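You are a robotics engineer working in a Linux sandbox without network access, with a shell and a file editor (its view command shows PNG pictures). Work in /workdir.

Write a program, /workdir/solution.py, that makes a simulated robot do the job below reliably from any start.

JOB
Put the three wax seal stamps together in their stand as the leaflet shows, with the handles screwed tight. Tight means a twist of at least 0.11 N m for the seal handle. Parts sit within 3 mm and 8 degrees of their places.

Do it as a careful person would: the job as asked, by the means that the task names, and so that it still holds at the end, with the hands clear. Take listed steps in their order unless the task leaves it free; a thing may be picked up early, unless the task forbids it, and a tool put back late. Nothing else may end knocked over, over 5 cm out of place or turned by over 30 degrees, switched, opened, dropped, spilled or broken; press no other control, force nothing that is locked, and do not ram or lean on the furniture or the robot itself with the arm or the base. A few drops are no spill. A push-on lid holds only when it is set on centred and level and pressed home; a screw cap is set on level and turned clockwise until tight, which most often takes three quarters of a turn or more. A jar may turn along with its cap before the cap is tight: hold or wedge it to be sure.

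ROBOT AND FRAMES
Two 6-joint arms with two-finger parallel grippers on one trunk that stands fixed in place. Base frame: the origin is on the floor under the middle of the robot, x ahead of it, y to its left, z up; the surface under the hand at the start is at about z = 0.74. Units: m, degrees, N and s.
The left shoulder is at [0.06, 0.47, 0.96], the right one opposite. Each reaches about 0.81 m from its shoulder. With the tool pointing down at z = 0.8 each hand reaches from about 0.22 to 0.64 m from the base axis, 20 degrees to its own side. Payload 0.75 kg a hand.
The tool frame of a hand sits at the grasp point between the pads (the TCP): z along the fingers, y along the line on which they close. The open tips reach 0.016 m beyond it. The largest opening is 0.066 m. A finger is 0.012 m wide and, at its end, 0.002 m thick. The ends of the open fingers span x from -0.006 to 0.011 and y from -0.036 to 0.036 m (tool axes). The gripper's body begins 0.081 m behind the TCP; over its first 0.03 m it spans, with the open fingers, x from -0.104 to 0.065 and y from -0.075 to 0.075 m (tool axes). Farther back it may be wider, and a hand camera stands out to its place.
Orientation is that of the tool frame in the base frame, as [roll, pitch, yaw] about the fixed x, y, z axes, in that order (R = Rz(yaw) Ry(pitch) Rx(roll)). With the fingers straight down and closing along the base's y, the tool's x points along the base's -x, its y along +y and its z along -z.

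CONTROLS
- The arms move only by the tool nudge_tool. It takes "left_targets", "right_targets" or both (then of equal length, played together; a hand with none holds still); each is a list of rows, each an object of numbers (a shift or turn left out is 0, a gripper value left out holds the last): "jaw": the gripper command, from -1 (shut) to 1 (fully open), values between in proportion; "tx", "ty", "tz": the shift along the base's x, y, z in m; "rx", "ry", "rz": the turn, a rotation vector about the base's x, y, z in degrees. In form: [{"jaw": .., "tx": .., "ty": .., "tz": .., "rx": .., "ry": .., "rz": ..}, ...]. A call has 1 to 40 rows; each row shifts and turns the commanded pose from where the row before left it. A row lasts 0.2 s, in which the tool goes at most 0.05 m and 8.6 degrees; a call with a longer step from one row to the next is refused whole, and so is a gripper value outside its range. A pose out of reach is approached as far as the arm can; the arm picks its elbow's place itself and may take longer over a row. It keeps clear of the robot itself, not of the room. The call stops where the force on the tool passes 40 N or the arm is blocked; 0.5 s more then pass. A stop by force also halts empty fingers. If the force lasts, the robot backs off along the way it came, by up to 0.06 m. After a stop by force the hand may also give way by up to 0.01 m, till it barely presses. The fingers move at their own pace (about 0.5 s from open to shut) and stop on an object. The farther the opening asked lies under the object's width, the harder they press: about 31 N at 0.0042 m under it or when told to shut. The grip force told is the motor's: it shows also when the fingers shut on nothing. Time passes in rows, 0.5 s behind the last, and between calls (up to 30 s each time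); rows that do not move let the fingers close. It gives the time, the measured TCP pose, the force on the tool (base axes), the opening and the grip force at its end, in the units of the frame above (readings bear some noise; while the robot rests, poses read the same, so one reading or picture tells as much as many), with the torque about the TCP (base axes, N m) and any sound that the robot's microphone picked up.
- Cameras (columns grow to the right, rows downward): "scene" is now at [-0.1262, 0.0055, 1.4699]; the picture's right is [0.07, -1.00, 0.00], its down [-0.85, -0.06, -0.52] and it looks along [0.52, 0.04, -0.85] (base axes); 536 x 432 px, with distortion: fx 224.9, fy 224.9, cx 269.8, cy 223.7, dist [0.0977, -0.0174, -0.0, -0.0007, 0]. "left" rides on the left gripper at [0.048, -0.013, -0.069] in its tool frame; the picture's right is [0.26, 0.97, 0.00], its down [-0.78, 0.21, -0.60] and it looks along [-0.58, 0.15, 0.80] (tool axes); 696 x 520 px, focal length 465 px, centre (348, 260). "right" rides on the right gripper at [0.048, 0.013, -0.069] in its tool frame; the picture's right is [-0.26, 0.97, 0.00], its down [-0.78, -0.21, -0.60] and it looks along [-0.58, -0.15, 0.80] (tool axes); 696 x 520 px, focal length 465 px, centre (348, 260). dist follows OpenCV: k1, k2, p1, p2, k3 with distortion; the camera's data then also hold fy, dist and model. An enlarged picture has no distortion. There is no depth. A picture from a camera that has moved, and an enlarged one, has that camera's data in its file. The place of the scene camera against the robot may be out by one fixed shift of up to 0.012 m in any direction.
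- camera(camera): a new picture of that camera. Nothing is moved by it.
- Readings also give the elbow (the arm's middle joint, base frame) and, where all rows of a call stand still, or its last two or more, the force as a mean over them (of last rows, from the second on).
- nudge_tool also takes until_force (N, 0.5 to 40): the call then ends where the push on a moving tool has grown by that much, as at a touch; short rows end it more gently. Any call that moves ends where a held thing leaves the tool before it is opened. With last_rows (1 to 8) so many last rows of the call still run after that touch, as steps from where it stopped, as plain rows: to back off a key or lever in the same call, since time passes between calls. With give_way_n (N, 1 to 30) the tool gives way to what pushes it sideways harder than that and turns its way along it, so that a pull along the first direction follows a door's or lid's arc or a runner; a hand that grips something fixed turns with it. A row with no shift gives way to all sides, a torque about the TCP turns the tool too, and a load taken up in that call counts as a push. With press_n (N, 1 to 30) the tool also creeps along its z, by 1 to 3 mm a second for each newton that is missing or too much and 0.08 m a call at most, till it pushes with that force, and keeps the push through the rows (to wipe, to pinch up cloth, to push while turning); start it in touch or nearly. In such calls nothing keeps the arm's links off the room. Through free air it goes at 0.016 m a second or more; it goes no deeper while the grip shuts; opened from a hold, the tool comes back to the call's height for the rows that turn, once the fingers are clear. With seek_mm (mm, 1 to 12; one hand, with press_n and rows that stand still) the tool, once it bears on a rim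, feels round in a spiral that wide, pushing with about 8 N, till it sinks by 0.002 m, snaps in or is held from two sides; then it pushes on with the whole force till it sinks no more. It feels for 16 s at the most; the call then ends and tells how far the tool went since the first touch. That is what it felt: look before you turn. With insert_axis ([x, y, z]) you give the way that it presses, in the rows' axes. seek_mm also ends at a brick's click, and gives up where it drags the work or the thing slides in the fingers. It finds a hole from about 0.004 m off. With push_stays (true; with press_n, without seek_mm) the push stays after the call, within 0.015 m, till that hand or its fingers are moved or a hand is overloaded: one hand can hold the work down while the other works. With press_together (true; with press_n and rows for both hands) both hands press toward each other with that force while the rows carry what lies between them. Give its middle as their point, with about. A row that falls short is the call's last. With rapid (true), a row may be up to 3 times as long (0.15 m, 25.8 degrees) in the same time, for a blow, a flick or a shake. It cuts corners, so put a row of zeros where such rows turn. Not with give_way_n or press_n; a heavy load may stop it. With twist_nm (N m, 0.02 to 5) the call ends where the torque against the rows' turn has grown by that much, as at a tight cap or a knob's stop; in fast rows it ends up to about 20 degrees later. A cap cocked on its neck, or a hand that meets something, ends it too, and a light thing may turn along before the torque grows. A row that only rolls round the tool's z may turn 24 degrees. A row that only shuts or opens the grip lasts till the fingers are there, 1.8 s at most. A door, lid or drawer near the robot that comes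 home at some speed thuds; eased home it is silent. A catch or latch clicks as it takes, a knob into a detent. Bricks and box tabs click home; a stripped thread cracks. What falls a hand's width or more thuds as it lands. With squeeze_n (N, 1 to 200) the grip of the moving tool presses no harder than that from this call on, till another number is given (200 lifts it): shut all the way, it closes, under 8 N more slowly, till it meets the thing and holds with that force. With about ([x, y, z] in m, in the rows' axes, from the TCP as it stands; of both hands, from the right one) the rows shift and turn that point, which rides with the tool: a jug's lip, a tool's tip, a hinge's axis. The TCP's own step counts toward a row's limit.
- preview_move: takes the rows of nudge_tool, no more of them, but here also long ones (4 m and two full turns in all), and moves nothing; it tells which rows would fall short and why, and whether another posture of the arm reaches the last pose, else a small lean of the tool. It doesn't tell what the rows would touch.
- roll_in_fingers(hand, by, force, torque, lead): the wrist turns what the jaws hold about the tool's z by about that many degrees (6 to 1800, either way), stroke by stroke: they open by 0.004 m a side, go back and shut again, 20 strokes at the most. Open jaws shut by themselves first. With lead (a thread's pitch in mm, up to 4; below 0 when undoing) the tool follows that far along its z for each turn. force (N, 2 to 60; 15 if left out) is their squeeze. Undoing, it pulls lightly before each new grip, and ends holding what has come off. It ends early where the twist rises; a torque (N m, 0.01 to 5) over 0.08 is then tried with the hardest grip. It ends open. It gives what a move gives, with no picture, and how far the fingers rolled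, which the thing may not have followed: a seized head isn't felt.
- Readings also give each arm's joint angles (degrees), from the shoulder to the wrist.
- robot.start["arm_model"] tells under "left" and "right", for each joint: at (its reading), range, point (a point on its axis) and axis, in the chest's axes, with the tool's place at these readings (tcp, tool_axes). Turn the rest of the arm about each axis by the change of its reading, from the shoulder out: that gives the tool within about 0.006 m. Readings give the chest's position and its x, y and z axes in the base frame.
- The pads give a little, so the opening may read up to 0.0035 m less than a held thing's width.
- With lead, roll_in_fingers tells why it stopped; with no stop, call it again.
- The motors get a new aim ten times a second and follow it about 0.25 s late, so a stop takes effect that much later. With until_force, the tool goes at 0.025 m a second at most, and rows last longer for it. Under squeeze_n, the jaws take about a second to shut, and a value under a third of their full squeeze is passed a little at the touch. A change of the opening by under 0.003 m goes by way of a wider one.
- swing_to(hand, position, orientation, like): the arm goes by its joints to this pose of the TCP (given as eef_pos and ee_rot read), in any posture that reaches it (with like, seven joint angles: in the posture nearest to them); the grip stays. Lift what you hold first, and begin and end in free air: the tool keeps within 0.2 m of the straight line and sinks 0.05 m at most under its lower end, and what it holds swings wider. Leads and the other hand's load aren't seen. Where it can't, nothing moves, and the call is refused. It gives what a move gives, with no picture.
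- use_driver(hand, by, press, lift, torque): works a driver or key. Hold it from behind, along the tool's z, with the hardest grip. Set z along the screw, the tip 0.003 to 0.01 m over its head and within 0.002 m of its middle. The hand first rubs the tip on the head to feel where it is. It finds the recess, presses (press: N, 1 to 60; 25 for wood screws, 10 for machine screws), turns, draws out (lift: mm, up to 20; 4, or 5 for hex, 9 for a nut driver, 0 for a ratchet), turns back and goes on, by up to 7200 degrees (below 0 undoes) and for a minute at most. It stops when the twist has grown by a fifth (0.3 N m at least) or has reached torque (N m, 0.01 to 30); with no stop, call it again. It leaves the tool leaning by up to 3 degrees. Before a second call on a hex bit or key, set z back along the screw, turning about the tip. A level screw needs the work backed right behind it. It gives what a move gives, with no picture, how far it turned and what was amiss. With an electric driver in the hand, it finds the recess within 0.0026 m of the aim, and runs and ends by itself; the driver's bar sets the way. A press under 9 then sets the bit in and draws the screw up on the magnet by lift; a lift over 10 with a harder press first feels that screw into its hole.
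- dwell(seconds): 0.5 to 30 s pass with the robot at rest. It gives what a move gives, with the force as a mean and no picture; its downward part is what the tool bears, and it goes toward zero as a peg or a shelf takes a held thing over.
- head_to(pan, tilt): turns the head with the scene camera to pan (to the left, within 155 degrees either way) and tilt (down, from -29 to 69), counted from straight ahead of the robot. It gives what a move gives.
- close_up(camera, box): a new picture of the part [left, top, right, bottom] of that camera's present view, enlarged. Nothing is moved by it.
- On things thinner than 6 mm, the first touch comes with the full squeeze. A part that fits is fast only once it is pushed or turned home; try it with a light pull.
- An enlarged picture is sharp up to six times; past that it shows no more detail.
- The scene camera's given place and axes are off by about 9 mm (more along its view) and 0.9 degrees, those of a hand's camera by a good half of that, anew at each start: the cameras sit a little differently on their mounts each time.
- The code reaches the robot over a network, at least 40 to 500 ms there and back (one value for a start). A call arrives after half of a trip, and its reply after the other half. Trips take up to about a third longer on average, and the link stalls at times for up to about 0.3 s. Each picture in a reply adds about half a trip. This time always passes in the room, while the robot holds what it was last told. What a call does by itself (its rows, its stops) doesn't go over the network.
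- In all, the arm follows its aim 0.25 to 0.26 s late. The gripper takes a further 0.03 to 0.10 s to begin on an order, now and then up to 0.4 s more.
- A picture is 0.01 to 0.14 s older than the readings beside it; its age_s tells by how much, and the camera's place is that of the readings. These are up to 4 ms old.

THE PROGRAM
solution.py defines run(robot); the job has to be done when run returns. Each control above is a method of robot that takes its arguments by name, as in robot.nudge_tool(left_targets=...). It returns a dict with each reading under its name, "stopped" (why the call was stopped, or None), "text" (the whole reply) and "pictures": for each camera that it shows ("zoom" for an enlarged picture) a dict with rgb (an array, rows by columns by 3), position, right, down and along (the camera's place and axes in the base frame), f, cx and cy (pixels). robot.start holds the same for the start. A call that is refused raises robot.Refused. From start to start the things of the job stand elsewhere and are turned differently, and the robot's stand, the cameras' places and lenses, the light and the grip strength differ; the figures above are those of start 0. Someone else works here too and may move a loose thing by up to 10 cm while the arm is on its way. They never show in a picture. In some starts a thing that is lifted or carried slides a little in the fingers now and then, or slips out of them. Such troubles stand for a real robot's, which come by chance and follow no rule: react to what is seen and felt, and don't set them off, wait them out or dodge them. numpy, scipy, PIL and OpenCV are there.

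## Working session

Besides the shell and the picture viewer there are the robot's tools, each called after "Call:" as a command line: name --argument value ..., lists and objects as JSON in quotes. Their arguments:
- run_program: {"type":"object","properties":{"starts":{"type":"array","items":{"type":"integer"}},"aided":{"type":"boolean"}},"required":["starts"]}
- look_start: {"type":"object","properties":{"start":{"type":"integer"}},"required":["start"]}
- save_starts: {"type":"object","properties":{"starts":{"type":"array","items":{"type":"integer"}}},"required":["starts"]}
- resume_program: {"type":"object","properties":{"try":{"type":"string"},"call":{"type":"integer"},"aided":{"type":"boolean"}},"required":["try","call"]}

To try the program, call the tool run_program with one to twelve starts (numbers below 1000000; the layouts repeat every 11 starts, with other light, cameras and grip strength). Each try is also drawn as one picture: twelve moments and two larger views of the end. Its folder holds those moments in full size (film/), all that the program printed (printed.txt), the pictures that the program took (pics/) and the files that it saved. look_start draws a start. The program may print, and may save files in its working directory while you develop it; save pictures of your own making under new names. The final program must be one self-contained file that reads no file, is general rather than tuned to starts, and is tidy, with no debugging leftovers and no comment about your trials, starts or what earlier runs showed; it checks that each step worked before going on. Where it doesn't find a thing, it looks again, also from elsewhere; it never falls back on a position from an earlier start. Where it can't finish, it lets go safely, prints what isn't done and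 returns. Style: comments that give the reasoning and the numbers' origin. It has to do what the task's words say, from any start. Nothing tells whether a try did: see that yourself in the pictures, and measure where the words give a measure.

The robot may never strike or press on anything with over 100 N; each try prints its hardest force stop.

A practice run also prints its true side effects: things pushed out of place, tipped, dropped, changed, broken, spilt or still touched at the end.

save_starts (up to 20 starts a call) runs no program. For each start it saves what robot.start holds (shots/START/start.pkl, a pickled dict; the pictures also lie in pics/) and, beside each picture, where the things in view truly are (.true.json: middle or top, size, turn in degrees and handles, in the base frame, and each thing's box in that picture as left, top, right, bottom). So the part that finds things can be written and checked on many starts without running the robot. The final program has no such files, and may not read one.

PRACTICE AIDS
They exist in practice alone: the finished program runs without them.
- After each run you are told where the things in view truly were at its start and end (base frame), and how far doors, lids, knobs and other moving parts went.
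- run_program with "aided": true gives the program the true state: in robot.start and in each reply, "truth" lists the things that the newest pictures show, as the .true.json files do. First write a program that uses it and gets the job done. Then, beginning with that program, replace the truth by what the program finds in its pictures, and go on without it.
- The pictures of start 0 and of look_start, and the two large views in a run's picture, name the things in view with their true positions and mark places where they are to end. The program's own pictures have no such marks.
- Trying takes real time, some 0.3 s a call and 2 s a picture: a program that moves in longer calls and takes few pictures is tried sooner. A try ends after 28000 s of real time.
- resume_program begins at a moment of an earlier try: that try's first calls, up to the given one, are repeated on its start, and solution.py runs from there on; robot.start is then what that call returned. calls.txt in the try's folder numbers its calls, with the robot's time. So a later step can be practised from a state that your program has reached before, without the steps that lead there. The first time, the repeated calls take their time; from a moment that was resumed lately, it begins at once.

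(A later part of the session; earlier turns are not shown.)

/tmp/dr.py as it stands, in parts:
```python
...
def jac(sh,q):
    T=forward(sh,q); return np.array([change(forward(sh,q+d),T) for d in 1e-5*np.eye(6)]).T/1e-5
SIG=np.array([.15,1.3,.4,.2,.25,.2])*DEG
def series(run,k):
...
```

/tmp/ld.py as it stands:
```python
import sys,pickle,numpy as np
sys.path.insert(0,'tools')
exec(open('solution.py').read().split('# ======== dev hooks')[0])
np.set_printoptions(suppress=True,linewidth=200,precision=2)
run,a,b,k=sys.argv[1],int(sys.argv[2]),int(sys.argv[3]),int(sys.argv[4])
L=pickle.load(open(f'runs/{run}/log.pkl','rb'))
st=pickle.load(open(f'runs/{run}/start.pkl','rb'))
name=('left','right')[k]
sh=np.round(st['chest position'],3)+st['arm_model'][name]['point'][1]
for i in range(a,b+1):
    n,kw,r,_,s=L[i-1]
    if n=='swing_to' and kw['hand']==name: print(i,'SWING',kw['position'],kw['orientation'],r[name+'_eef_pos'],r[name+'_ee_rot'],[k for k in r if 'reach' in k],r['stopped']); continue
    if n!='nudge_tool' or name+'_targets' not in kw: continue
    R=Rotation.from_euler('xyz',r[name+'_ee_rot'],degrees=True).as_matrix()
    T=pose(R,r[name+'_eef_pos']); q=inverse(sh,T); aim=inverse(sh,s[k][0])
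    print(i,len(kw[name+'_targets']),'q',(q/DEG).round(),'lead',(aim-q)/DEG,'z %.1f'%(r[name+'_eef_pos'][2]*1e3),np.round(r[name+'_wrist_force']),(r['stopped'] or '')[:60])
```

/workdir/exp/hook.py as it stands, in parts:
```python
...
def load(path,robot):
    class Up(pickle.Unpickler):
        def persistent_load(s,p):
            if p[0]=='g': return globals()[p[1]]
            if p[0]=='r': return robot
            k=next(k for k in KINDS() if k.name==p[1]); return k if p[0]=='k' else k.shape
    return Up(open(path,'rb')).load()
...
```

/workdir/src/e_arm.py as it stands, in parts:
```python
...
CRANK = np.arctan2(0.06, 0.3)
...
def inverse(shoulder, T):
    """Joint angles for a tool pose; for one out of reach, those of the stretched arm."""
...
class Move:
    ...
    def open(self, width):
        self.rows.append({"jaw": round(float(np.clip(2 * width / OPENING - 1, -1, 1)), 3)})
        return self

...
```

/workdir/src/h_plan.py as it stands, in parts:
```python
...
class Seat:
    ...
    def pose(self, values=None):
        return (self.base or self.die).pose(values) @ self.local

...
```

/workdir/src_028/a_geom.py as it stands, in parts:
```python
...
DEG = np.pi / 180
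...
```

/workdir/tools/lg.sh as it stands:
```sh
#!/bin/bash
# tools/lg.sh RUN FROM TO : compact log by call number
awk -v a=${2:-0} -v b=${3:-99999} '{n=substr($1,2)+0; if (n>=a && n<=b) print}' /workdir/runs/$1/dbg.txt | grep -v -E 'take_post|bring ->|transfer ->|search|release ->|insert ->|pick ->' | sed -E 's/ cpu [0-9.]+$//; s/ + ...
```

```bash
cd /workdir && python3 - <<'E'
import pickle,numpy as np
np.set_printoptions(suppress=True,linewidth=200,precision=2)
for run in ['033_start68','033_start69']:
    L=pickle.load(open(f'runs/{run}/log.pkl','rb'))
    for name in 'left','right':
        idle=[]
        for i,(n,kw,r,_,s) in enumerate(L+[('swing_to',{'hand':name},{},0,0)],1):
            if name+'_targets' in kw or kw.get('hand')==name:
                if len(idle)>25: print(run,name,idle[0][0],idle[-1][0],'dt %.0f'%(idle[-1][1]-idle[0][1]),(idle[-1][2]-idle[3][2]))
                idle=[]
            elif name+'_joint angles' in r: idle.append((i,r['time'],np.array(r[name+'_joint angles'])))
for run in ['033_start67','033_start68','033_start69','033_start70','033_start71','033_start74','033_start75','033_start76']:
    L=pickle.load(open(f'runs/{run}/log.pkl','rb'))
    d=[L[i][2]['time']-L[i-1][2]['time']-0.2*len(list(L[i][1].values())[0]) for i in range(1,len(L)) if L[i][0]=='nudge_tool' and L[i-1][0]=='nudge_tool' and 'time' in L[i-1][2]]
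    print(run,np.percentile(d,[10,50,90]))
E
```

```text
033_start68 left 594 649 dt 78 [-0.1 -0.6  0.   0.   0.   0.1  0.1]
033_start68 left 909 956 dt 45 [ 0.   0.5  0.   0.2 -0.1 -0.1  0.1]
033_start68 left 960 1014 dt 51 [-0.1 -0.9  0.   0.3  0.1 -0.2 -0.1]
033_start68 left 1016 1074 dt 209 [-0.1 -0.7  0.   0.2  0.2  0.1 -0.2]
033_start68 right 86 121 dt 81 [ 0.   0.2  0.   0.   0.  -0.1  0. ]
033_start68 right 314 351 dt 37 [ 0.   0.4  0.   0.3  0.  -0.2  0. ]
033_start68 right 390 426 dt 34 [ 0.   0.3  0.   0.2  0.1 -0.2  0. ]
033_start68 right 430 493 dt 59 [-0.1  0.5  0.  -0.2  0.1  0.2 -0.1]
033_start68 right 723 778 dt 175 [-0.1 -0.7  0.   0.1 -0.1  0.1  0.1]
033_start68 right 819 893 dt 205 [ 0.1 -0.8  0.   0.3 -0.3  0.   0.2]
033_start69 left 400 474 dt 214 [ 0.  -0.8  0.   0.   0.   0.1 -0.1]
033_start69 left 603 657 dt 188 [-0.1 -0.9  0.   0.1  0.   0.1 -0.1]
033_start69 right 149 190 dt 60 [-0.1 -0.5  0.   0.1  0.   0.1  0. ]
033_start69 right 517 574 dt 188 [-0.1 -0.7  0.   0.1 -0.1  0.1  0. ]
033_start67 [0.6 0.6 1. ]
033_start68 [0.6 0.6 1. ]
033_start69 [0.5 0.6 1.6]
033_start70 [0.5 0.6 0.8]
033_start71 [0.7 0.8 1.2]
033_start74 [0.8 0.9 1.3]
033_start75 [0.6 0.7 1.4]
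033_start76 [0.7 0.8 1. ]
```

```bash
cd /workdir && cat > /tmp/dr3.py <<'E'
import sys
exec(open('/tmp/dr.py').read().split("SIG=")[0])
np.set_printoptions(precision=2)
def data(run,k):
    L=pickle.load(open(f'runs/{run}/log.pkl','rb'))
    st=pickle.load(open(f'runs/{run}/start.pkl','rb'))
    name=('left','right')[k]
    sh=np.round(st['chest position'],3)+st['arm_model'][name]['point'][1]
    out=[]
    for i,(n,kw,r,_,s) in enumerate(L,1):
        if n!='nudge_tool' or name+'_targets' not in kw or r['stopped'] or s[k][0] is None: continue
        if len(kw[name+'_targets'])==40: continue
        R=Rotation.from_euler('xyz',r[name+'_ee_rot'],degrees=True).as_matrix()
        T=pose(R,r[name+'_eef_pos']); q=inverse(sh,T); J=jac(sh,q)
        w=np.r_[r[name+'_wrist_force'],r[name+'_torque']]
        out.append((i,q,(inverse(sh,s[k][0])-q)/DEG,J.T@w,J,T,len(kw[name+'_targets'])))
    return out
D=data('033_start69',0)
Q,Ld,Tau=(np.array([d[j] for d in D]) for j in (1,2,3))
def feats(Q,Tau,j): return np.c_[Tau[:,j],np.ones(len(Q)),np.sin(Q[:,1]+CRANK),np.sin(Q[:,1]+Q[:,2])]
C=[]
for j in range(6):
    A=feats(Q,Tau,j); c=np.linalg.lstsq(A,Ld[:,j],rcond=None)[0]; C.append(c); print(j,c,np.std(Ld[:,j]),np.std(Ld[:,j]-A@c))
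run,k,a,b=sys.argv[1],int(sys.argv[2]),int(sys.argv[3]),int(sys.argv[4])
D=data(run,k); Q,Ld,Tau=(np.array([d[j] for d in D]) for j in (1,2,3))
res=np.array([Ld[:,j]-feats(Q,Tau,j)@C[j] for j in range(6)]).T
for d,r in zip(D,res):
    if a<=d[0]<=b:
        x=d[4]@(r*DEG); print(d[0],d[6],(x[:3]*1e3).round(0),d[5][:3,:3].T@x[3:]/DEG,r)
E
python3 /tmp/dr3.py 033_start68 0 1 125
```

```text
0 [-0.03 -0.1  -0.05  0.16] 0.15327577219614688 0.13947652390326795
1 [-0.35 -3.72  0.17  2.67] 1.1001932139422679 0.8238134108942284
2 [-0.08  0.55 -0.12 -0.87] 0.45252063874121806 0.34873728356212047
3 [-0.05 -0.24  0.03  0.29] 0.2598049030219895 0.25789224749880807
4 [ 0.   -0.52 -0.02  0.62] 0.31845256390174065 0.3134255030794551
5 [-1.07 -0.02  0.04 -0.03] 0.32993187034398164 0.3251917160830672
13 1 [ 1. -1.  0.] [ 0.09 -0.12  0.11] [-0.05  0.17 -0.24 -0.07 -0.07  0.08]
15 1 [ 2. -1.  0.] [-0.01 -0.13  0.09] [-0.12  0.21 -0.28  0.03 -0.06 -0.04]
17 1 [ 1. -1. -1.] [0.21 0.28 0.09] [ 0.02  0.4  -0.18 -0.27  0.01  0.18]
18 18 [ -2.  -1. -11.] [-0.38  0.79 -0.02] [-0.15  1.04  0.04  0.   -0.19 -0.22]
20 14 [ 0.  0. -2.] [-0.07 -0.21  0.15] [ 0.04  0.11  0.32 -0.2  -0.62  0.39]
22 19 [-1.  1.  2.] [-0.1  -0.2  -0.04] [ 0.12 -0.49  0.08  0.14  0.23  0.07]
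44 22 [-0. -1. -3.] [ 0.02 -0.23  0.26] [-0.05  0.22  0.23 -0.45 -0.47  0.65]
64 22 [-1.  1.  1.] [ 0.15 -0.09 -0.31] [ 0.37 -0.36  0.01 -0.14  0.21  0.13]
86 1 [-1.  1. -0.] [ 0.14  0.27 -0.22] [ 0.37 -0.02  0.01 -0.21  0.22  0.21]
87 21 [-2.  3. -0.] [ 0.16 -0.06 -0.25] [ 0.15 -0.62  1.22 -0.13 -0.72 -0.07]
89 9 [-3.  4. -3.] [-0.03  0.34 -0.18] [-0.04 -0.13  1.1  -0.07 -0.64 -0.23]
91 4 [-0.  2.  4.] [ 0.18 -0.62 -0.22] [ 0.1  -1.09  1.12  0.1  -0.69 -0.19]
92 3 [ 0. -1.  8.] [ 0.41 -1.19 -0.2 ] [-0.06 -1.45  0.95  0.07 -0.74 -0.28]
93 1 [ 1. -2. 10.] [ 0.56 -1.5  -0.23] [-0.05 -1.86  1.16  0.04 -0.9  -0.27]
94 6 [-1.  0.  2.] [ 0.14 -0.29 -0.11] [-0.07 -0.53  0.51 -0.03 -0.3  -0.17]
95 23 [-3.  3. -4.] [ 0.73 -0.46  0.13] [ 0.01  0.15  0.5  -0.59  0.03  0.38]
97 14 [-0.  4. -2.] [ 0.91 -0.08 -0.4 ] [ 0.41  0.1   0.22 -0.54  0.41  0.31]
99 3 [-2.  5. -4.] [ 1.27  0.07 -0.04] [ 0.2   0.39  0.29 -0.51  0.48  0.4 ]
100 5 [-1.  3. -2.] [ 0.47 -0.2  -0.43] [ 0.22  0.03  0.4  -0.42 -0.11  0.01]
101 2 [-3.  6. -8.] [ 1.43 -0.16 -0.22] [ 0.34  0.78  0.48 -0.77 -0.07  0.43]
102 7 [-1.  0.  2.] [ 0.29 -0.34 -0.05] [ 0.07 -0.28 -0.03 -0.58  0.4   0.42]
104 1 [-1.  0.  4.] [ 0.1  -0.4  -0.15] [ 0.1  -0.58  0.06 -0.58  0.41  0.39]
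105 32 [-2.  4. -4.] [-0.44 -0.17 -0.84] [ 0.1   0.18  0.69  0.1  -0.37 -0.41]
107 9 [-5.  3. -9.] [-0.97 -0.14 -0.8 ] [-0.17  1.01  0.51 -0.11 -0.49 -0.18]
109 5 [0. 1. 6.] [ 0.57 -0.46 -0.45] [-0.11 -1.2   0.7   0.39 -0.39 -1.04]
110 4 [-1.  2.  4.] [ 0.37 -0.54 -0.5 ] [-0.11 -1.05  0.84  0.45 -0.48 -1.01]
111 1 [ 2. -1.  8.] [ 1.04 -0.36  0.14] [-0.05 -1.5   0.59  0.19 -0.39 -0.45]
112 6 [-1.  1.  3.] [-0.13 -0.07 -0.81] [-0.05 -0.51  0.3   0.26  0.22 -1.11]
114 15 [-5.  2. -7.] [ 0.82 -1.28 -0.74] [-0.09  1.11 -0.04 -0.48  0.66 -0.04]
116 4 [-4.  3. -1.] [ 0.47 -1.65 -1.01] [ 0.14  0.43  0.48 -0.85  0.88 -0.32]
117 6 [-2.  3. -6.] [ 0.58 -0.35 -0.5 ] [0.06 0.65 0.18 0.16 0.14 0.13]
118 2 [-3.  3. -4.] [ 0.69 -1.06 -0.91] [ 0.08  0.67  0.16 -0.3   0.69 -0.27]
119 7 [-4.  3. -5.] [ 1.05 -1.34 -1.11] [ 0.04  0.91  0.02 -0.31  1.01 -0.47]
121 34 [-0.  2.  4.] [ 0.08 -1.08 -0.59] [ 0.24 -1.04  0.19  0.13 -0.24 -0.33]
```

```bash
cd /workdir && cat > /tmp/el2.py <<'E'
import sys,glob,os
exec(open('/tmp/dr.py').read().split("if __name__")[0])
for d in sorted(glob.glob('runs/0[123]*')):
    run=d[5:]
    if not (os.path.exists(d+'/log.pkl') and os.path.exists(d+'/start.pkl')): continue
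    txt=[]
    try:
      for k in 0,1:
        st=pickle.load(open(f'runs/{run}/start.pkl','rb')); sh=np.round(st['chest position'],3)+st['arm_model'][('left','right')[k]]['point'][1]
        S=[o for o in series(run,k) if o[1] is not None]
        if len(S)<60: continue
        E=np.array([o[1]*SIG/DEG for o in S])[:,[2,3,4,5]]
        sm=np.array([np.median(E[i:i+15],0) for i in range(0,len(E)-15,5)])
        txt.append('%d %s'%(len(S),np.abs(sm).max(0)))
    except Exception as e: txt.append(str(e)[:30])
    if txt: print(run,*txt)
E
python3 /tmp/el2.py
```

```text
020_start1 277 [3.1 3.3 4.3 4.6] 121 [0.3 0.2 0.3 0.2]
020_start2 254 [1.5 1.9 1.2 2.2] 288 [3.9 4.2 8.4 3.9]
020_start6 159 [0.4 0.3 0.3 0.2] 110 [0.7 0.3 0.4 0.2]
020_start9 95 [0.5 0.2 0.4 0.2] 88 [0.6 0.5 0.3 0.2]
024_start1 275 [0.5 0.3 0.5 0.2] 120 [0.5 0.2 0.4 0.3]
024_start2 206 [0.7 0.2 0.4 0.1] 290 [0.5 0.3 0.4 0.3]
024_start3 183 [0.6 0.3 0.4 0.2] 279 [0.6 0.4 0.4 0.3]
024_start9 215 [0.8 0.2 0.5 0.3] 132 [0.6 0.4 0.5 0.2]
025_start0 173 [0.6 0.3 0.4 0.3] 139 [0.6 0.3 0.5 0.2]
025_start10 71 [0.6 0.2 0.2 0.3] 259 [0.8 0.4 0.4 0.3]
025_start4 178 [0.8 0.2 0.5 0.1] 127 [0.6 0.4 0.3 0.3]
025_start8 233 [0.6 0.4 0.3 0.4] 117 [0.6 0.4 0.3 0.2]
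026_start11 276 [0.6 0.4 0.3 0.3] 133 [1.7 0.6 0.8 0.5]
026_start5 199 [0.6 0.2 0.4 0.4] 159 [0.5 0.4 0.2 0.3]
026_start6 225 [0.9 0.9 0.5 0.4] 155 [0.7 0.2 0.4 0.3]
026_start7 151 [0.5 0.4 0.2 0.3] 156 [0.6 0.5 0.4 0.4]
028_start36 65 [0.6 0.2 0.1 0.4] 208 [0.6 0.3 0.5 0.2]
028_start45 240 [0.7 0.4 0.4 0.3] 93 [0.6 0.3 0.4 0.2]
028_start46 183 [0.6 0.4 0.4 0.3] 163 [0.4 0.4 0.3 0.2]
028_start48 149 [0.8 0.3 0.6 0.3] 136 [0.4 0.5 0.4 0.3]
028_start49 262 [0.5 0.3 0.4 0.3] 178 [0.4 0.4 0.3 0.3]
028_start52 227 [0.6 0.4 0.3 0.4] 169 [0.7 0.5 0.4 0.3]
028_start53 223 [0.7 0.2 0.4 0.3] 127 [0.7 0.5 0.5 0.2]
028_start54 102 [0.4 0.2 0.1 0.1]
032_start55 189 [0.7 0.3 0.4 0.4] 129 [0.6 0.2 0.5 0.3]
032_start57 243 [0.8 0.4 0.4 0.3] 211 [0.7 0.3 0.3 0.3]
032_start58 179 [0.6 0.2 0.3 0.4] 238 [0.4 0.5 0.3 0.4]
032_start59 198 [1.  0.3 0.6 0.2] 112 [0.6 0.3 0.4 0.2]
032_start62 235 [0.8 0.5 0.6 0.2] 166 [1.5 0.3 0.7 0.4]
032_start63 263 [0.6 0.4 0.3 0.4] 181 [0.6 0.5 0.4 0.3]
032_start64 197 [0.6 0.5 0.4 0.2] 137 [0.8 0.4 0.5 0.2]
032_start65 74 [0.7 0.6 0.6 0.5] 384 [0.9 0.4 0.5 0.4]
033_start67 234 [0.9 0.3 0.5 0.2] 103 [0.7 0.3 0.4 0.2]
033_start68 391 [4.8 0.8 2.6 0.4] 298 [1.8 0.7 1.4 1.3]
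033_start69 186 [0.4 0.3 0.2 0.2] 224 [0.6 0.3 0.4 0.4]
033_start70 72 [0.2 0.1 0.2 0.2]
033_start71 176 [0.4 0.2 0.4 0.3] 177 [0.4 0.5 0.3 0.3]
033_start74 329 [0.7 0.5 0.4 0.4] 181 [0.8 0.4 0.6 0.4]
033_start75 309 [0.7 0.4 0.5 0.3] 135 [0.8 0.5 0.4 0.3]
033_start76 120 [0.7 0.4 0.4 0.3] 275 [0.5 0.3 0.3 0.2]
```

```bash
cd /workdir; diff <(sed -n '/^class Move/,$p' src_020/e_arm.py) <(sed -n '/^class Move/,$p' src/e_arm.py)
```

```text
11c11
<     def _aim(self, taut):
---
>     def aim_at(self, q):
13,15c13
<         back, ahead = arm.leads(self.q)
<         goal = forward(arm.shoulder, self.q + back + taut * (ahead - back) + self.push)
<         for T in line(arm.aim, goal, 0.049, 8.55 * DEG):
---
>         for T in line(arm.aim, forward(arm.shoulder, q), 0.049, 8.55 * DEG):
19a18,22
>         return self
> 
>     def _aim(self, taut):
>         back, ahead = self.arm.leads(self.q)
>         self.aim_at(self.q + back + taut * (ahead - back) + self.push)
60,63c63
<             reply = arm.link.call("nudge_tool", **{f"{arm.name}_targets": self.rows[first:first + 40]}, **options)
<             if reply["stopped"]:
<                 arm.aim, arm.synced = forward(arm.shoulder, arm.q), False
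<                 raise Halted(reply["stopped"])
---
>             arm.check(arm.link.call("nudge_tool", **{f"{arm.name}_targets": self.rows[first:first + 40]}, **options))
```

```bash
cd /workdir && python3 - <<'E'
import pickle,numpy as np,collections,re
for run in ['033_start68','033_start69','026_start11','032_start62']:
    L=pickle.load(open(f'runs/{run}/log.pkl','rb'))
    C=collections.defaultdict(list)
    for i,(n,kw,r,_,s) in enumerate(L,1):
        for l in r['text'].split('\n'):
            key=re.sub(r'[-\d.]+','#',l.split(':')[0])[:70]
            C[key].append(i)
    print(run,{k:(len(v),v[:6]) for k,v in C.items() if len(v)<150})
st=pickle.load(open(f'runs/033_start68/start.pkl','rb')); s2=pickle.load(open(f'runs/033_start69/start.pkl','rb'))
print(st['arm_model']['left']); print(s2['arm_model']['left'])
E
```

```text
033_start68 {'taken': (142, [4, 14, 16, 19, 21, 24]), 'stopped in row # (right hand)': (2, [72, 207]), 'left hand out of reach, approached as far as the arm can': (1, [348]), 'stopped in row # (left hand)': (2, [505, 506])}
033_start69 {'taken': (99, [4, 14, 16, 19, 21, 24]), '# times; it has an f, cx and cy of its own': (77, [5, 6, 7, 8, 9, 10])}
026_start11 {'taken': (95, [4, 14, 16, 19, 21, 24]), '# times; it has an f, cx and cy of its own': (81, [5, 6, 7, 8, 9, 10]), 'stopped in row # (left hand)': (1, [153])}
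032_start62 {'taken': (136, [4, 14, 16, 19, 21, 24]), '# times; it has an f, cx and cy of its own': (85, [5, 6, 7, 8, 9, 10]), 'heard': (2, [79, 368]), 'stopped in row # (left hand)': (1, [275])}
{'at': [31.57, 10.4, 0.0, 86.35, 0.1, 83.98, 31.52], 'range': [[-175.0, 175.0], [-104.0, 70.0], [0.0, 0.0], [2.0, 178.0], [-175.0, 175.0], [-105.0, 126.0], [-175.0, 175.0]], 'point': [[0.06, 0.47, -0.048], [0.06, 0.47, 0.0], [0.06, 0.47, 0.0], [0.156, 0.411, 0.2843], [0.3252, 0.307, 0.2608], [0.4098, 0.255, 0.2491], [0.4086, 0.2555, 0.1444]], 'axis': [[0.0, 0.0, -1.0], [0.5236, 0.852, 0.0], [0.0, 0.0, 0.0], [0.5236, 0.852, 0.0], [-0.8461, 0.52, 0.1175], [0.5234, 0.8521, -0.0017], [0.0117, -0.0052, 0.9999]], 'slides': [False, False, False, False, False, False, False], 'tcp': [0.4076, 0.256, 0.0494], 'tool_axes': [[-0.9999, -0.0001, 0.0109], [-0.0001, 1.0, 0.0052], [-0.0109, 0.0052, -0.9999]]}
{'at': [60.14, 15.0, 0.0, 65.66, 0.09, 100.05, 60.09], 'range': [[-175.0, 175.0], [-104.0, 70.0], [0.0, 0.0], [2.0, 178.0], [-175.0, 175.0], [-105.0, 126.0], [-175.0, 175.0]], 'point': [[0.06, 0.47, -0.048], [0.06, 0.47, 0.0], [0.06, 0.47, 0.0], [0.1273, 0.3528, 0.2744], [0.2255, 0.1816, 0.3068], [0.2746, 0.096, 0.323], [0.2739, 0.0971, 0.2183]], 'axis': [[0.0, 0.0, -1.0], [0.8673, 0.4978, 0.0], [0.0, 0.0, 0.0], [0.8673, 0.4978, 0.0], [-0.4912, 0.8558, -0.1623], [0.8674, 0.4976, -0.0015], [0.0075, -0.0099, 0.9999]], 'slides': [False, False, False, False, False, False, False], 'tcp': [0.2732, 0.098, 0.1233], 'tool_axes': [[-1.0, 0.0004, 0.0067], [0.0004, 1.0, 0.0099], [-0.0067, 0.0099, -0.9999]]}
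```

```bash
cd /workdir && python3 /tmp/ld.py 033_start68 211 640 1 | cut -c1-120
```

```text
211 SWING [0.3, -0.42, 0.98] [180.0, 0.0, 180.0] [0.2993, -0.4185, 0.981] [179.9, -0.1, -180.0] [] None
221 1 q [ 12. -19. 126.   0.  74.  12.] lead [-0.05  0.09 -0.32 -0.17 -0.05 -0.11] z 978.8 [-2.  1.  3.] 
222 24 q [ 58.  36.  89.  34.  34. -58.] lead [ 0.01 -0.39  0.12  0.2  -0.19 -0.14] z 823.3 [1. 3. 5.] 
224 10 q [ 59.  43.  84.  35.  33. -59.] lead [ 0.13 -0.3  -0.68  0.12 -0.45  0.36] z 784.8 [ -6. -11.   4.] 
226 4 q [ 59.  43.  84.  35.  32. -59.] lead [ 0.1  -0.45 -0.09 -0.23 -0.25  0.44] z 782.3 [2. 3. 5.] 
227 4 q [ 59.  43.  83.  34.  33. -58.] lead [-0.08 -2.64 -0.22  0.16 -0.15 -0.19] z 785.4 [ 7. 11. -6.] 
228 1 q [ 59.  43.  83.  34.  33. -58.] lead [-0.07 -2.57 -0.22  0.01 -0.03 -0.07] z 786.4 [6. 8. 0.] 
229 6 q [ 59.  40.  83.  32.  35. -56.] lead [-0.06 -2.75 -0.62  0.    0.13  0.23] z 811.8 [ 6. 11. -6.] 
230 15 q [ 35.  56.  49.  28.  57. -56.] lead [ 0.02 -0.84 -0.29  0.47 -0.7  -0.26] z 828.5 [-17. -11.   2.] 
232 5 q [ 35.  55.  52.  28.  53. -56.] lead [ 0.31 -3.31  0.04  0.12 -0.43  0.36] z 821.9 [22. 13. -6.] 
237 2 q [ 35.  55.  52.  28.  53. -56.] lead [ 0.1  -1.78 -0.4   0.11 -0.06  0.15] z 824.4 [ 8.  5. -2.] 
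238 2 q [ 35.  55.  52.  28.  53. -55.] lead [ 0.16 -1.78 -0.4   0.27 -0.07 -0.08] z 824.2 [-1. -0. -3.] 
239 2 q [ 35.  55.  52.  28.  53. -56.] lead [ 0.23 -1.83 -0.3   0.13 -0.17  0.12] z 824.5 [-4. -3. -3.] 
240 2 q [ 35.  55.  52.  28.  53. -56.] lead [ 0.14 -1.8  -0.52  0.27  0.09  0.18] z 823.5 [ 0. -0. -3.] 
241 1 q [ 35.  56.  52.  28.  53. -55.] lead [ 0.12 -0.78 -0.31  0.4  -0.12 -0.05] z 817.8 [-20. -13.   0.] 
242 1 q [ 35.  56.  52.  28.  53. -56.] lead [ 0.17 -0.54 -0.34  0.13 -0.08  0.12] z 816.7 [-13.  -9.   4.] 
243 1 q [ 35.  56.  52.  28.  53. -56.] lead [ 0.17 -0.24 -0.24  0.1  -0.16  0.21] z 816.6 [-6. -5.  5.] 
244 19 q [ 35.  56.  52.  28.  52. -56.] lead [ 0.23 -0.39 -0.29 -0.07  0.42  0.6 ] z 810.9 [11.  6.  5.] 
246 4 q [ 35.  56.  52.  28.  52. -56.] lead [ 0.14 -0.04 -0.03 -0.1  -0.1  -0.11] z 810.5 [ 8.  4. 10.] 
247 2 q [ 35.  56.  52.  28.  52. -56.] lead [ 0.1  -0.62  0.03  0.02 -0.13 -0.21] z 809.9 [4. 2. 5.] 
248 7 q [ 34.  49.  59.  28.  53. -57.] lead [-0.22 -2.74 -0.38  0.35  0.42 -0.11] z 849.8 [18. 12. -4.] 
251 21 q [ 11. -19. 125.   1.  74.  14.] lead [-0.1  -1.26 -0.08 -0.01  0.48  0.26] z 981.9 [10.  3.  1.] 
278 1 q [ 11. -20. 125.   1.  74.  15.] lead [-0.02 -0.79 -0.32  0.07  0.13  0.21] z 982.7 [ 0. -1. -3.] 
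279 22 q [ 58.  33.  96. -40.  24.  65.] lead [ 0.05 -0.15  0.16 -0.68 -0.33  0.7 ] z 826.3 [0. 3. 6.] 
298 22 q [ 12. -19. 125.   1.  74.  14.] lead [-0.3  -1.48  0.18  0.16  0.12 -0.09] z 980.9 [10.  3. -0.] 
311 21 q [ 46.  32.  90.  21.  25. -27.] lead [ 0.02 -0.34  0.23  0.15 -0.48  0.04] z 861.5 [2. 2. 5.] 
352 1 q [ 46.  32.  91.  21.  25. -27.] lead [-0.07 -0.82 -0.2   0.23 -0.13 -0.16] z 854.6 [-1. -1.  1.] 
353 21 q [ 11. -20. 126.   1.  74.  14.] lead [ 0.12 -1.16  0.   -0.27  0.35  0.64] z 980.9 [9. 3. 0.] 
387 21 q [ 46.  32.  91.  21.  25. -27.] lead [ 0.04 -0.43  0.16  0.31 -0.52 -0.21] z 860.1 [1. 3. 5.] 
427 11 q [ 34.  39.  77.  38.  45. -68.] lead [-0.13 -0.3  -0.84  0.1   0.14  0.07] z 861.9 [-14.  -8.   2.] 
494 27 q [ 66.  42.  77. -44.  39.  77.] lead [ 0.17 -0.29 -0.18 -0.18  0.07  0.02] z 844.4 [2. 2. 4.] 
509 1 q [ 66.  42.  77. -44.  39.  78.] lead [ 0.11 -0.5  -0.41  0.44  0.14 -0.62] z 841.7 [ 1.  2. -0.] 
512 23 q [ 11. -20. 124.   1.  75.  15.] lead [-0.29 -0.82  1.18  0.2  -0.64 -0.83] z 988.5 [10.  3.  2.] 
538 23 q [ 67.  47.  60. -33.  54.  71.] lead [ 0.11  0.16  0.07  0.11 -0.27 -0.24] z 865.8 [-0.  0.  4.] 
559 23 q [ 11. -20. 125.   1.  75.  15.] lead [-0.19 -0.4   0.95  0.13 -0.48 -0.62] z 988.8 [10.  3.  1.] 
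561 1 q [ 11. -21. 125.   2.  75.  15.] lead [ 0.05 -0.23  0.74 -0.26 -0.66 -0.49] z 988.5 [ 6.  1. -0.] 
562 22 q [ 22.  22. 112.  30.  36. -69.] lead [ 0.46  0.48  0.75 -0.71 -1.72  0.3 ] z 821.2 [2. 0. 5.] 
564 9 q [ 23.  29. 111.  34.  31. -72.] lead [ 0.72  0.6  -0.21 -0.73 -1.87  0.41] z 778.4 [-8. -4.  5.] 
566 5 q [ 23.  29. 111.  34.  30. -72.] lead [ 0.65  0.59  0.37 -1.   -1.55  0.36] z 776.8 [ 3. -1.  5.] 
567 4 q [ 23.  29. 111.  33.  30. -72.] lead [ 0.56  0.56  0.12 -0.82 -1.29  0.28] z 775.5 [ 2. -0.  4.] 
568 1 q [ 24.  29. 111.  33.  30. -71.] lead [ 0.46  0.52  0.16 -0.43 -1.31 -0.16] z 775.1 [-0. -1.  4.] 
569 7 q [ 24.  25. 110.  31.  35. -68.] lead [ 0.29 -1.66 -0.06 -0.92 -0.95  0.63] z 805.7 [-1. -0. -9.] 
570 16 q [41. 53. 48.  3. 58. -0.] lead [ 0.25  0.18 -0.72 -0.29 -0.17 -0.27] z 848.7 [-14. -12.   2.] 
572 6 q [41. 53. 50.  3. 56. -1.] lead [ 0.35 -2.64  0.55 -0.6  -0.62  0.05] z 845.5 [20. 17. -2.] 
577 2 q [41. 52. 50.  4. 55. -1.] lead [ 0.08 -1.5  -0.17 -0.47 -0.1  -0.03] z 847.5 [-6. -4. -4.] 
578 2 q [41. 52. 50.  4. 55. -1.] lead [ 0.02 -1.44 -0.29 -0.39  0.26 -0.23] z 847.7 [ 3.  4. -3.] 
579 2 q [41. 52. 50.  4. 56. -1.] lead [ 0.06 -1.46 -0.19 -0.58  0.18  0.03] z 847.8 [ 5.  6. -3.] 
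580 2 q [41. 52. 50.  4. 56. -1.] lead [ 0.06 -1.46 -0.3  -0.34  0.08 -0.37] z 846.8 [-2. -0. -3.] 
581 2 q [41. 52. 50.  4. 55. -1.] lead [ 0.13 -1.47 -0.47 -0.53  0.37 -0.13] z 846.2 [ 4.  3. -2.] 
582 1 q [41. 52. 50.  4. 56. -1.] lead [ 0.12  0.05 -0.26 -0.39 -0.08 -0.25] z 845.1 [-13. -11.   1.] 
583 1 q [41. 53. 50.  4. 56. -1.] lead [ 0.13  0.09 -0.29 -0.4  -0.04 -0.23] z 841.5 [-12.  -9.   2.] 
584 1 q [41. 53. 50.  4. 56. -1.] lead [ 0.13  0.25 -0.23 -0.41 -0.1  -0.24] z 839.6 [-2. -2.  3.] 
585 1 q [41. 53. 50.  4. 55. -1.] lead [ 0.13  0.45 -0.47 -0.42  0.3  -0.2 ] z 836.8 [4. 3. 5.] 
586 1 q [41. 54. 50.  4. 56. -1.] lead [ 0.15  0.15 -0.3  -0.44 -0.03 -0.2 ] z 830.2 [-8. -7.  2.] 
587 1 q [41. 54. 50.  4. 55. -1.] lead [ 0.14  0.21 -0.31 -0.44  0.06 -0.2 ] z 828.3 [-10.  -7.   2.] 
589 10 q [41. 55. 51.  4. 53. -1.] lead [ 0.19  0.42  0.14 -0.41  0.52 -0.11] z 813.9 [ 0. -0.  6.] 
590 2 q [41. 55. 51.  4. 53. -1.] lead [ 0.19 -0.23  0.18 -0.38 -0.33 -0.04] z 812.7 [6. 4. 4.] 
591 7 q [40. 47. 57.  5. 55. -1.] lead [ 0.06 -2.56  0.42 -0.46  0.23 -0.18] z 859.6 [16. 14. -4.] 
594 1 q [40. 47. 57.  5. 55. -1.] lead [ 0.17 -2.22  0.11 -0.7   0.19 -0.03] z 861.4 [13. 12. -4.] 
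595 17 q [ 47.  54.  50.  12.  72. -65.] lead [ 0.57 -0.54  1.29 -0.48 -2.09 -0.36] z 822.2 [-5. -7.  4.] 
597 5 q [ 47.  55.  51.  12.  70. -66.] lead [ 0.66 -0.26  1.17 -1.03 -1.64  0.02] z 804.5 [3. 2. 4.] 
599 7 q [ 47.  58.  51.  12.  67. -65.] lead [ 0.69 -0.01  0.41 -1.01 -1.29 -0.02] z 775.2 [-2. -4.  4.] 
600 1 q [ 47.  59.  51.  12.  67. -65.] lead [ 0.62 -0.65  0.97 -0.87 -1.4  -0.04] z 771.5 [12. 13.  6.] 
601 7 q [ 47.  57.  48.  12.  72. -64.] lead [ 0.31 -3.5   1.76 -0.73 -2.13 -0.01] z 801.9 [-1. -1. -7.] 
602 13 q [64. 44. 66. -1. 59. 16.] lead [ 0.36 -2.1  -0.09 -0.17 -0.04  0.07] z 828.8 [ 9. 19. -4.] 
603 1 q [64. 44. 67. -1. 58. 16.] lead [ 0.38  0.32 -0.57 -0.27  0.41  0.03] z 827.0 [1. 1. 3.] 
604 1 q [64. 45. 67. -1. 58. 16.] lead [ 0.3   0.55 -0.57 -0.2   0.27 -0.19] z 825.1 [-2. -4.  2.] 
605 1 q [64. 45. 67. -1. 58. 16.] lead [ 0.33  0.78 -0.75 -0.24  0.54 -0.16] z 822.5 [0. 1. 3.] 
606 1 q [64. 45. 67. -1. 58. 16.] lead [ 0.34  0.5  -0.76 -0.42  0.33 -0.09] z 815.6 [ -4. -10.   1.] 
607 1 q [64. 46. 67. -1. 58. 16.] lead [ 0.33  0.76 -0.7  -0.22  0.28 -0.21] z 814.4 [1. 2. 4.] 
608 1 q [64. 46. 67. -1. 59. 16.] lead [ 0.35  0.43 -0.8  -0.3   0.17 -0.08] z 806.7 [ -8. -16.   1.] 
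609 1 q [64. 47. 67. -1. 58. 16.] lead [ 0.32  0.69 -0.73 -0.26  0.35 -0.13] z 805.7 [2. 4. 4.] 
610 1 q [64. 47. 67. -1. 59. 16.] lead [ 0.32  0.36 -0.72 -0.22  0.14 -0.19] z 798.4 [ -8. -16.   2.] 
611 1 q [64. 47. 67. -1. 58. 16.] lead [ 0.33  0.81 -0.83 -0.23  0.52 -0.17] z 798.4 [2. 2. 4.] 
612 1 q [64. 48. 67. -1. 59. 16.] lead [ 0.3   0.63 -0.7  -0.25  0.16 -0.2 ] z 793.2 [-3. -4.  3.] 
613 1 q [64. 48. 67. -1. 58. 16.] lead [ 0.29  0.72 -0.83 -0.28  0.51 -0.21] z 789.5 [-3. -6.  2.] 
614 1 q [64. 49. 67. -1. 58. 16.] lead [ 0.32  0.47 -0.83 -0.02  0.48 -0.33] z 783.1 [ -6. -12.   3.] 
615 1 q [64. 49. 67. -1. 58. 17.] lead [ 0.26  0.87 -0.91 -0.15  0.5  -0.43] z 782.6 [-0. -1.  4.] 
616 1 q [64. 50. 67. -1. 59. 16.] lead [ 0.24  0.41 -0.73 -0.14  0.15 -0.37] z 775.0 [ -8. -15.   2.] 
617 1 q [64. 50. 67. -1. 58. 16.] lead [ 0.26  0.84 -0.87 -0.18  0.51 -0.33] z 774.5 [3. 3. 4.] 
618 1 q [64. 50. 67. -1. 58. 16.] lead [ 0.24  0.66 -0.93 -0.14  0.52 -0.39] z 768.5 [-3. -6.  3.] 
619 1 q [64. 50. 67. -1. 58. 16.] lead [ 0.25  0.88 -0.89 -0.19  0.59 -0.36] z 766.8 [3. 3. 3.] 
620 1 q [64. 51. 67. -1. 58. 16.] lead [ 0.27  0.94 -1.11 -0.23  0.64 -0.33] z 762.4 [1. 2. 5.] 
621 2 q [64. 51. 67. -1. 58. 16.] lead [ 0.27 -0.14 -0.71 -0.35  0.26 -0.08] z 762.0 [ 4. 10.  1.] 
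622 7 q [64. 45. 68. -1. 63. 16.] lead [ 0.3  -2.05 -0.55  0.01  0.05 -0.19] z 810.3 [ 1.  0. -7.] 
623 22 q [ 12. -20. 125.   1.  75.  15.] lead [-0.34 -0.89  1.23  0.08 -1.19 -0.83] z 986.3 [10.  4.  3.] 
633 1 q [ 11. -20. 125.   1.  75.  15.] lead [-0.23 -0.75  0.97 -0.02 -1.05 -0.59] z 985.6 [7. 3. 1.] 
634 24 q [64. 43. 73. -0. 59. 16.] lead [ 0.36  0.62 -0.44 -0.25 -0.01 -0.04] z 810.3 [ 1. -1.  4.] 
636 9 q [64. 48. 71. -0. 55. 17.] lead [ 0.08  0.51 -0.86 -0.34 -0.33 -0.05] z 765.1 [ -7. -12.   3.] 
638 3 q [64. 49. 71. -0. 54. 17.] lead [ 0.38  0.55 -0.91 -0.25  0.4  -0.41] z 765.1 [-4. -9.  3.] 
639 4 q [64. 49. 71. -0. 54. 16.] lead [ 0.37  0.54 -0.91 -0.25  0.58 -0.02] z 764.9 [-2. -4.  3.] 
640 1 q [64. 49. 71. -0. 55. 17.] lead [ 0.24  0.52 -0.93 -0.19  0.41 -0.19] z 764.5 [-4. -8.  3.] 
```

```bash
cd /workdir && tools/lg.sh 033_start68 506 632 | grep -v -E '#[0-9]+ s ' | cut -c1-170 | grep -v -E "stand s0" | head -70; echo; tools/lg.sh 033_start68 806 838 | grep -v -E '#[0-9]+ s ' | cut -c1-190
```

```text
[506 734s] STOP stopped in row 1 (left hand): the held thing left the tool; the commanded pose is now the measured one
[512 747s] inspect seat collar
[515 753s] #294 l square die s0.64 n 198 sur 1.8 d [1 -0.1 -1.2 0.1 1.8 0.1] err [0 0.2 -1.5] tilt 2/0 yaw 0/-90.0
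[515 753s] is_filled -> True square die off [0.3 0.1 0 0 0.2 0.3]
[515 753s] inspect -> None 
[515 753s] survey
[525 757s] survey -> None 
[525 757s] recover -> None 
[525 757s] transfer plan collar [0.479, -0.115, 0.748] t0 direct True hold 16 0.0
[528 772s] #302 l collar s0.69 n 113 sur 0.7 d [0.9 0 0.8 0.1 0.2 -1.2] err [-0.7 -0.6 -0.3] yaw 2/-114.0
[528 772s] see None #304 l collar s0.00 n 0 sur 0.0 d [0 0 0 0 0 0.] 
[528 772s] #305 l collar s0.67 n 67 sur 0.2 d [-1.1 0.4 1.4 0.1 0.2 -0.1] err [-0.8 -1.1 -0.8] yaw -3/130.0
[528 772s] see None #306 l red handle s0.00 n 0 sur 0.0 d [0 0 0 0 0 0.] 
[530 775s] #307 l collar s0.68 n 155 sur 1.2 d [0.6 -0.8 0.8 0 0.1 0.2] err [-1.1 -0.6 -0.5] yaw 2/-114.0
[532 778s] reach_for -> True l [479.7 -111.9 777.8] az-50 l46 bend36 w34.0 F[5 -7 2.] M[0.24 0.2 0.07] 
[536 786s] #308 l collar s0.61 n 147 sur 1.2 d [-0.5 0.6 -0.9 0.1 0.2 0.4] err [-1.7 0.1 -2.1] tilt 1/1 yaw -22/-138.0
[536 786s] #310 l square die s0.69 n 25 sur 0.1 d [0 0 0 0.2 0 0.] err [-1.3 -0.2 -0.9] yaw 0/-90.0
[536 786s] insert left seat collar .
[539 794s] #311 l collar s0.63 n 145 sur 0.1 d [-0.2 0.4 0.1 0.1 0 0.] err [-1.3 0.3 -1.2] yaw -22/-138.0
[539 794s] #313 l square die s0.77 n 44 sur 0.3 d [0 0.2 0.1 0.3 0 0.] err [-1.2 -0.3 -0.9] yaw 0/-90.0
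[540 794s] #315 r square die s0.58 n 252 sur 4.0 d [0.2 0.1 -0.6 -0.2 -0.6 -0.1] err [-1.4 -0.1 -0.8] yaw 0/-90.0
[540 794s] #316 r collar s0.67 n 70 sur 7.5 d [0.1 -1.3 0.4 0.2 0.2 -0.1] err [-1.1 -0.6 -1.5] yaw -22/-138.0
[547 802s] trim -> None l [538.5 81.5 845.8] az-75 l46 bend66 w15.8 F[-4 1 -4.] M[-0.09 -0.06 0.09] foot [1.02 -1.5 11.4] it 7 truth ([0.54, 0.078, 0.826], 1)
[553 807s] sink -> None l [536.4 84.2 827.] az-75 l45 bend66 w15.8 F[-14 7 4.] M[-0.03 -0.18 0.18] foot [-1.81 1.66 -7.47] it 6 truth ([0.538, 0.081, 0.807], 1)
[554 807s] #318 r square die s0.62 n 205 sur 20.2 d [0.4 0.6 -0.7 -0.2 -1.8 -0.1] err [0.1 -0.8 -1.2] tilt 0/1 yaw 0/-90.0
[554 807s] #319 r collar s0.70 n 63 sur 0.6 d [0.3 -0.7 0.4 0.1 -0.1 -0.1] err [-1 -0.1 -1.7] tilt 2/1 yaw -22/-138.0
[555 810s] lower -> None l [537.5 84.4 812.9] az-75 l45 bend66 w15.8 F[-7 3 6.] M[-0.07 -0.08 0.09] foot [0.4 0.77 -20.92] it 1 truth ([0.539, 0.082, 0.792], 0)
[557 813s] withdraw -> None l [531.7 116.7 850.4] az-75 l45 bend73 w34.0 F[15 -10 -6.] M[0.11 -0.2 0.14] 
[558 813s] #321 r square die s0.59 n 163 sur 0.2 d [-0.3 0 0 0 -0.1 -0.2] err [-1.1 -0.6 -1.5] yaw 0/-90.0
[559 819s] #322 r collar s0.68 n 130 sur 1.0 d [-0.4 0.6 0.6 0.1 0.3 0.1] err [-1.2 -1 -0.6] yaw 0/-138.0
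[559 819s] is_filled -> True collar off [0.3 0.5 0.1 0 0.1 -0.]
[559 819s] transfer plan collar [0.438, -0.244, 0.748] t0 direct True hold 16 0.0
[563 836s] #323 r collar s0.79 n 118 sur 0.7 d [-1.2 0.3 0.6 -0.2 0 0.2] err [-1.9 -0.7 -0.5] yaw -3/130.0
[565 838s] #324 r collar s0.76 n 161 sur 0.5 d [-0.3 -0.4 0.5 -0.2 0 -0.5] err [-2.1 -0.8 -0.2] yaw -3/130.0
[567 842s] reach_for -> True r [436 -244.9 773.8] az72 l20 bend100 w34.0 F[2 0 4.] M[-0.04 0.21 0.12] 
[571 850s] #325 r collar s0.67 n 131 sur 2.8 d [-0.4 -0.2 -2.3 -0.8 0.9 0.] err [-0.7 -1.1 -0.3] tilt 1/1 yaw -30/111.0
[571 850s] #327 r oblong die s0.69 n 191 sur 3.1 d [-0.1 0.3 -1.2 -0.3 0.3 0.3] err [-1 -0.7 -0.8] yaw 0/90.0
[571 850s] insert right seat collar .
[575 858s] #328 r collar s0.71 n 127 sur 0.1 d [0.2 0.1 -0.3 -0.1 0.1 -0.] err [-0.8 -1.5 -0.8] tilt 1/1 yaw -30/112.0
[575 858s] #330 r oblong die s0.68 n 193 sur 2.3 d [0.4 0.1 -1.2 -0.3 0.2 0.2] err [-1 -0.8 -0.8] yaw 0/90.0
[576 858s] #332 l oblong die s0.59 n 297 sur 4.6 d [0.1 0 -0.7 -0.2 -0.6 -0.1] err [-1.1 -0.7 -0.8] yaw 0/90.0
[576 858s] #333 l collar s0.84 n 74 sur 0.2 d [0.3 0.1 -0.3 0 0.2 -0.2] err [-0.8 -1.1 -1.1] tilt 1/1 yaw -30/112.0
[581 864s] trim -> None r [538.8 -41.5 844.6] az44 l22 bend39 w15.8 F[4 3 -2.] M[0.04 0.03 -0.03] foot [1.91 1.23 11.] it 5 truth ([0.54, -0.039, 0.824], 2)
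[587 869s] sink -> None r [536.1 -44.3 826.7] az44 l21 bend39 w15.8 F[-10 -7 2.] M[-0.02 0.04 0.01] foot [-1.42 -2.12 -6.95] it 6 truth ([0.537, -0.042, 0.806], 1)
[588 869s] #335 l oblong die s0.60 n 253 sur 27.9 d [0.7 -0.6 0.1 1.5 -2.2 -1.1] err [-0.5 -0.2 -1.9] tilt 1/4 yaw -0/90.0
[588 869s] #336 l collar s0.67 n 73 sur 0.7 d [-0.1 0.4 -0.8 -0.1 0.1 0.] err [-0.3 -0.8 -1.] tilt 2/1 yaw -31/111.0
[589 872s] lower -> None r [536.8 -42.8 812.2] az44 l21 bend40 w15.8 F[0 0 6.] M[0.22 -0.37 -0.02] foot [0.1 0.62 -22.19] it 1 truth ([0.538, -0.041, 0.792], 0)
[591 875s] withdraw -> None r [527.3 -55.3 857.9] az43 l21 bend45 w34.0 F[16 14 -4.] M[0.17 -0.35 -0.04] 
[592 875s] #338 l oblong die s0.59 n 222 sur 6.5 d [0.4 0.2 -0.6 -1 0 0.1] err [-1.5 -1 -1.1] tilt 1/0 yaw -0/90.0
[593 881s] #339 l collar s0.68 n 130 sur 0.9 d [-0.8 -0.2 0.3 -0.4 0.9 -0.] err [-0.8 -0.3 -0.6] yaw -0/111.0
[593 881s] is_filled -> True collar off [-0.1 -0.3 0 0 0.1 0.]
[593 881s] fetch collar
[596 888s] #341 r collar s0.66 n 114 sur 0.5 d [0.6 -0.4 -0.3 0.5 0.7 0.3] err [-1 -1.1 -0.7] tilt 90/90 yaw 89/35.0
[598 890s] #343 r collar s0.68 n 129 sur 0.6 d [-0.2 -0.2 0.6 0.1 0 0.1] err [-1.1 -1.2 -0.5] tilt 90/90 yaw 82/35.0
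[601 897s] lay_down right
[620 915s] sink -> None r [301.6 22.4 761.4] az52 l4 bend56 w15.8 F[1 2 5.] M[-0.24 0.14 0.] foot [-239.62 56.63 -56.87] it 18 truth ([0.3, 0.021, 0.749], 84)
[622 918s] withdraw -> None r [297.7 19.2 809.3] az52 l4 bend57 w32.0 F[1 0 -7.] M[0.25 -0.23 0.04] 
[622 918s] lay_down -> None r [297.7 19.2 809.3] az52 l4 bend57 w32.0 F[1 0 -7.] M[0.25 -0.23 0.04] 
[622 918s] survey
[632 924s] survey -> None 
[632 924s] fetch -> None 
[632 924s] transfer plan collar [0.301, 0.024, 0.749] t92 direct False hold 16 0.0

[808 1322s] #439 l red handle s0.65 n 195 sur 0.1 d [-0.2 0 0.2 0 -0.1 -0.] err [-2.7 -0.5 0.1] tilt 1/1 yaw -135/58.0
[808 1322s] #440 l stand s0.79 n 61 sur 0.2 d [0.1 0.2 0.1 0 0 0.] 
[808 1322s] see None #441 l square die s0.00 n 0 sur 0.0 d [0 0 0 0 0 0.] 
[808 1322s] see None #442 l collar s0.00 n 0 sur 0.0 d [0 0 0 0 0 0.] 
[809 1322s] #443 r stand s0.73 n 348 sur 0.5 d [-0.3 -0.6 0.1 0 0.1 -0.1] 
[809 1322s] #444 r square die s0.64 n 188 sur 1.1 d [-0.3 0 -0.2 0.4 0.5 -0.6] err [-1.1 -0.8 -1.1] yaw -0/-90.0
[809 1322s] #445 r collar s0.70 n 130 sur 1.4 d [-0.1 -0.6 0.5 0 0.1 -0.] err [-1.9 -0.4 -0.5] yaw -0/-139.0
[809 1322s] #446 r red handle s0.68 n 143 sur 1.3 d [0.3 -0.8 -0.4 -0.1 0.1 -0.1] err [-2.4 -0.6 -0.5] tilt 1/1 yaw -135/58.0
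[811 1326s] trim -> None l [538.2 80.1 872.7] az-7 l26 bend47 w26.7 F[0 0 -3.] M[-0.13 -0.26 -0.08] foot [0.54 -0.19 4.43] it 2 truth ([0.54, 0.08, 0.847], 1)
[815 1329s] sink -> None l [538 80.2 865.4] az-7 l26 bend47 w26.7 F[-14 15 5.] M[-0.24 -0.05 -0.08] foot [-0.07 0.33 -2.83] it 4 truth ([0.539, 0.08, 0.84], 0)
[816 1329s] #447 r stand s0.73 n 365 sur 0.2 d [-0.1 -0.2 0.2 0 0 -0.1] 
[816 1329s] #448 r square die s0.65 n 155 sur 0.6 d [0 0.2 -0.2 0.4 0 -0.1] err [-1.4 -0.9 -1.] yaw -0/-90.0
[816 1329s] #449 r collar s0.68 n 125 sur 0.5 d [-0.1 -0.5 0.3 -0.1 -0.2 0.] err [-2.1 -0.4 -0.5] yaw -0/-138.0
[816 1329s] #450 r red handle s0.65 n 187 sur 1.4 d [-0.3 -1.2 0.1 -0.2 -0.2 0.4] err [-1.7 0.3 -1.1] yaw -135/58.0
[817 1332s] lower -> None l [539.3 79.5 865.1] az-7 l26 bend47 w26.7 F[11 -10 13.] M[0.14 0.31 0.12] foot [1.92 -0.52 -3.36] it 1 truth ([0.54, 0.08, 0.84], 1)
[821 1343s] withdraw -> None l [542.6 100.8 906.] az-97 l26 bend32 w43.6 F[-3 2 -9.] M[-0.26 -0.21 0.06] 
[822 1343s] #451 l stand s0.68 n 136 sur 1.3 d [-0.1 -0.1 -1.1 -0.1 0.1 0.1] 
[822 1343s] see None #452 l square die s0.00 n 0 sur 0.0 d [0 0 0 0 0 0.] 
[822 1343s] see None #453 l collar s0.00 n 0 sur 0.0 d [0 0 0 0 0 0.] 
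[822 1343s] #454 l red handle s0.64 n 136 sur 2.4 d [0.4 1.1 3 -0.4 0.8 -0.1] err [-1.8 0.6 1.] tilt 1/0 yaw -0/-32.0
[822 1343s] is_filled -> False red handle off [0.2 0.2 2.1 -0.5 0.8 -0.]
[822 1343s] insert RAISED the red handle doesn't show square in its seat
[822 1343s] transfer RAISED the red handle doesn't show square in its seat
[822 1343s] bring RAISED the red handle doesn't show square in its seat
[822 1343s] recover seat red handle
[824 1350s] inspect seat red handle
[827 1355s] #455 l stand s0.74 n 522 sur 0.9 d [0.4 0.2 -0.3 0 0.2 0.1] 
[827 1355s] #456 l square die s0.61 n 108 sur 4.0 d [0.3 -0.4 0 0.3 -0.1 -1.6] err [-1.9 -0.2 -0.9] yaw -1/-93.0
[827 1355s] #457 l collar s0.61 n 96 sur 2.0 d [-0.1 0.1 0.2 0.2 0.7 -0.1] err [-2.6 -0.6 -0.4] yaw -1/-141.0
[827 1355s] #458 l red handle s0.71 n 250 sur 1.4 d [-0.7 -0.3 -2.1 0.5 0.2 -1.3] err [-1.5 -0.2 -1.2] tilt 1/0 yaw -1/-32.0
[827 1355s] is_filled -> True red handle off [0 0 -0.1 0 0.1 -0.1]
[827 1355s] inspect -> None 
[827 1355s] survey
[837 1360s] survey -> None 
[837 1360s] recover -> None 
[837 1360s] screw seat red handle
```

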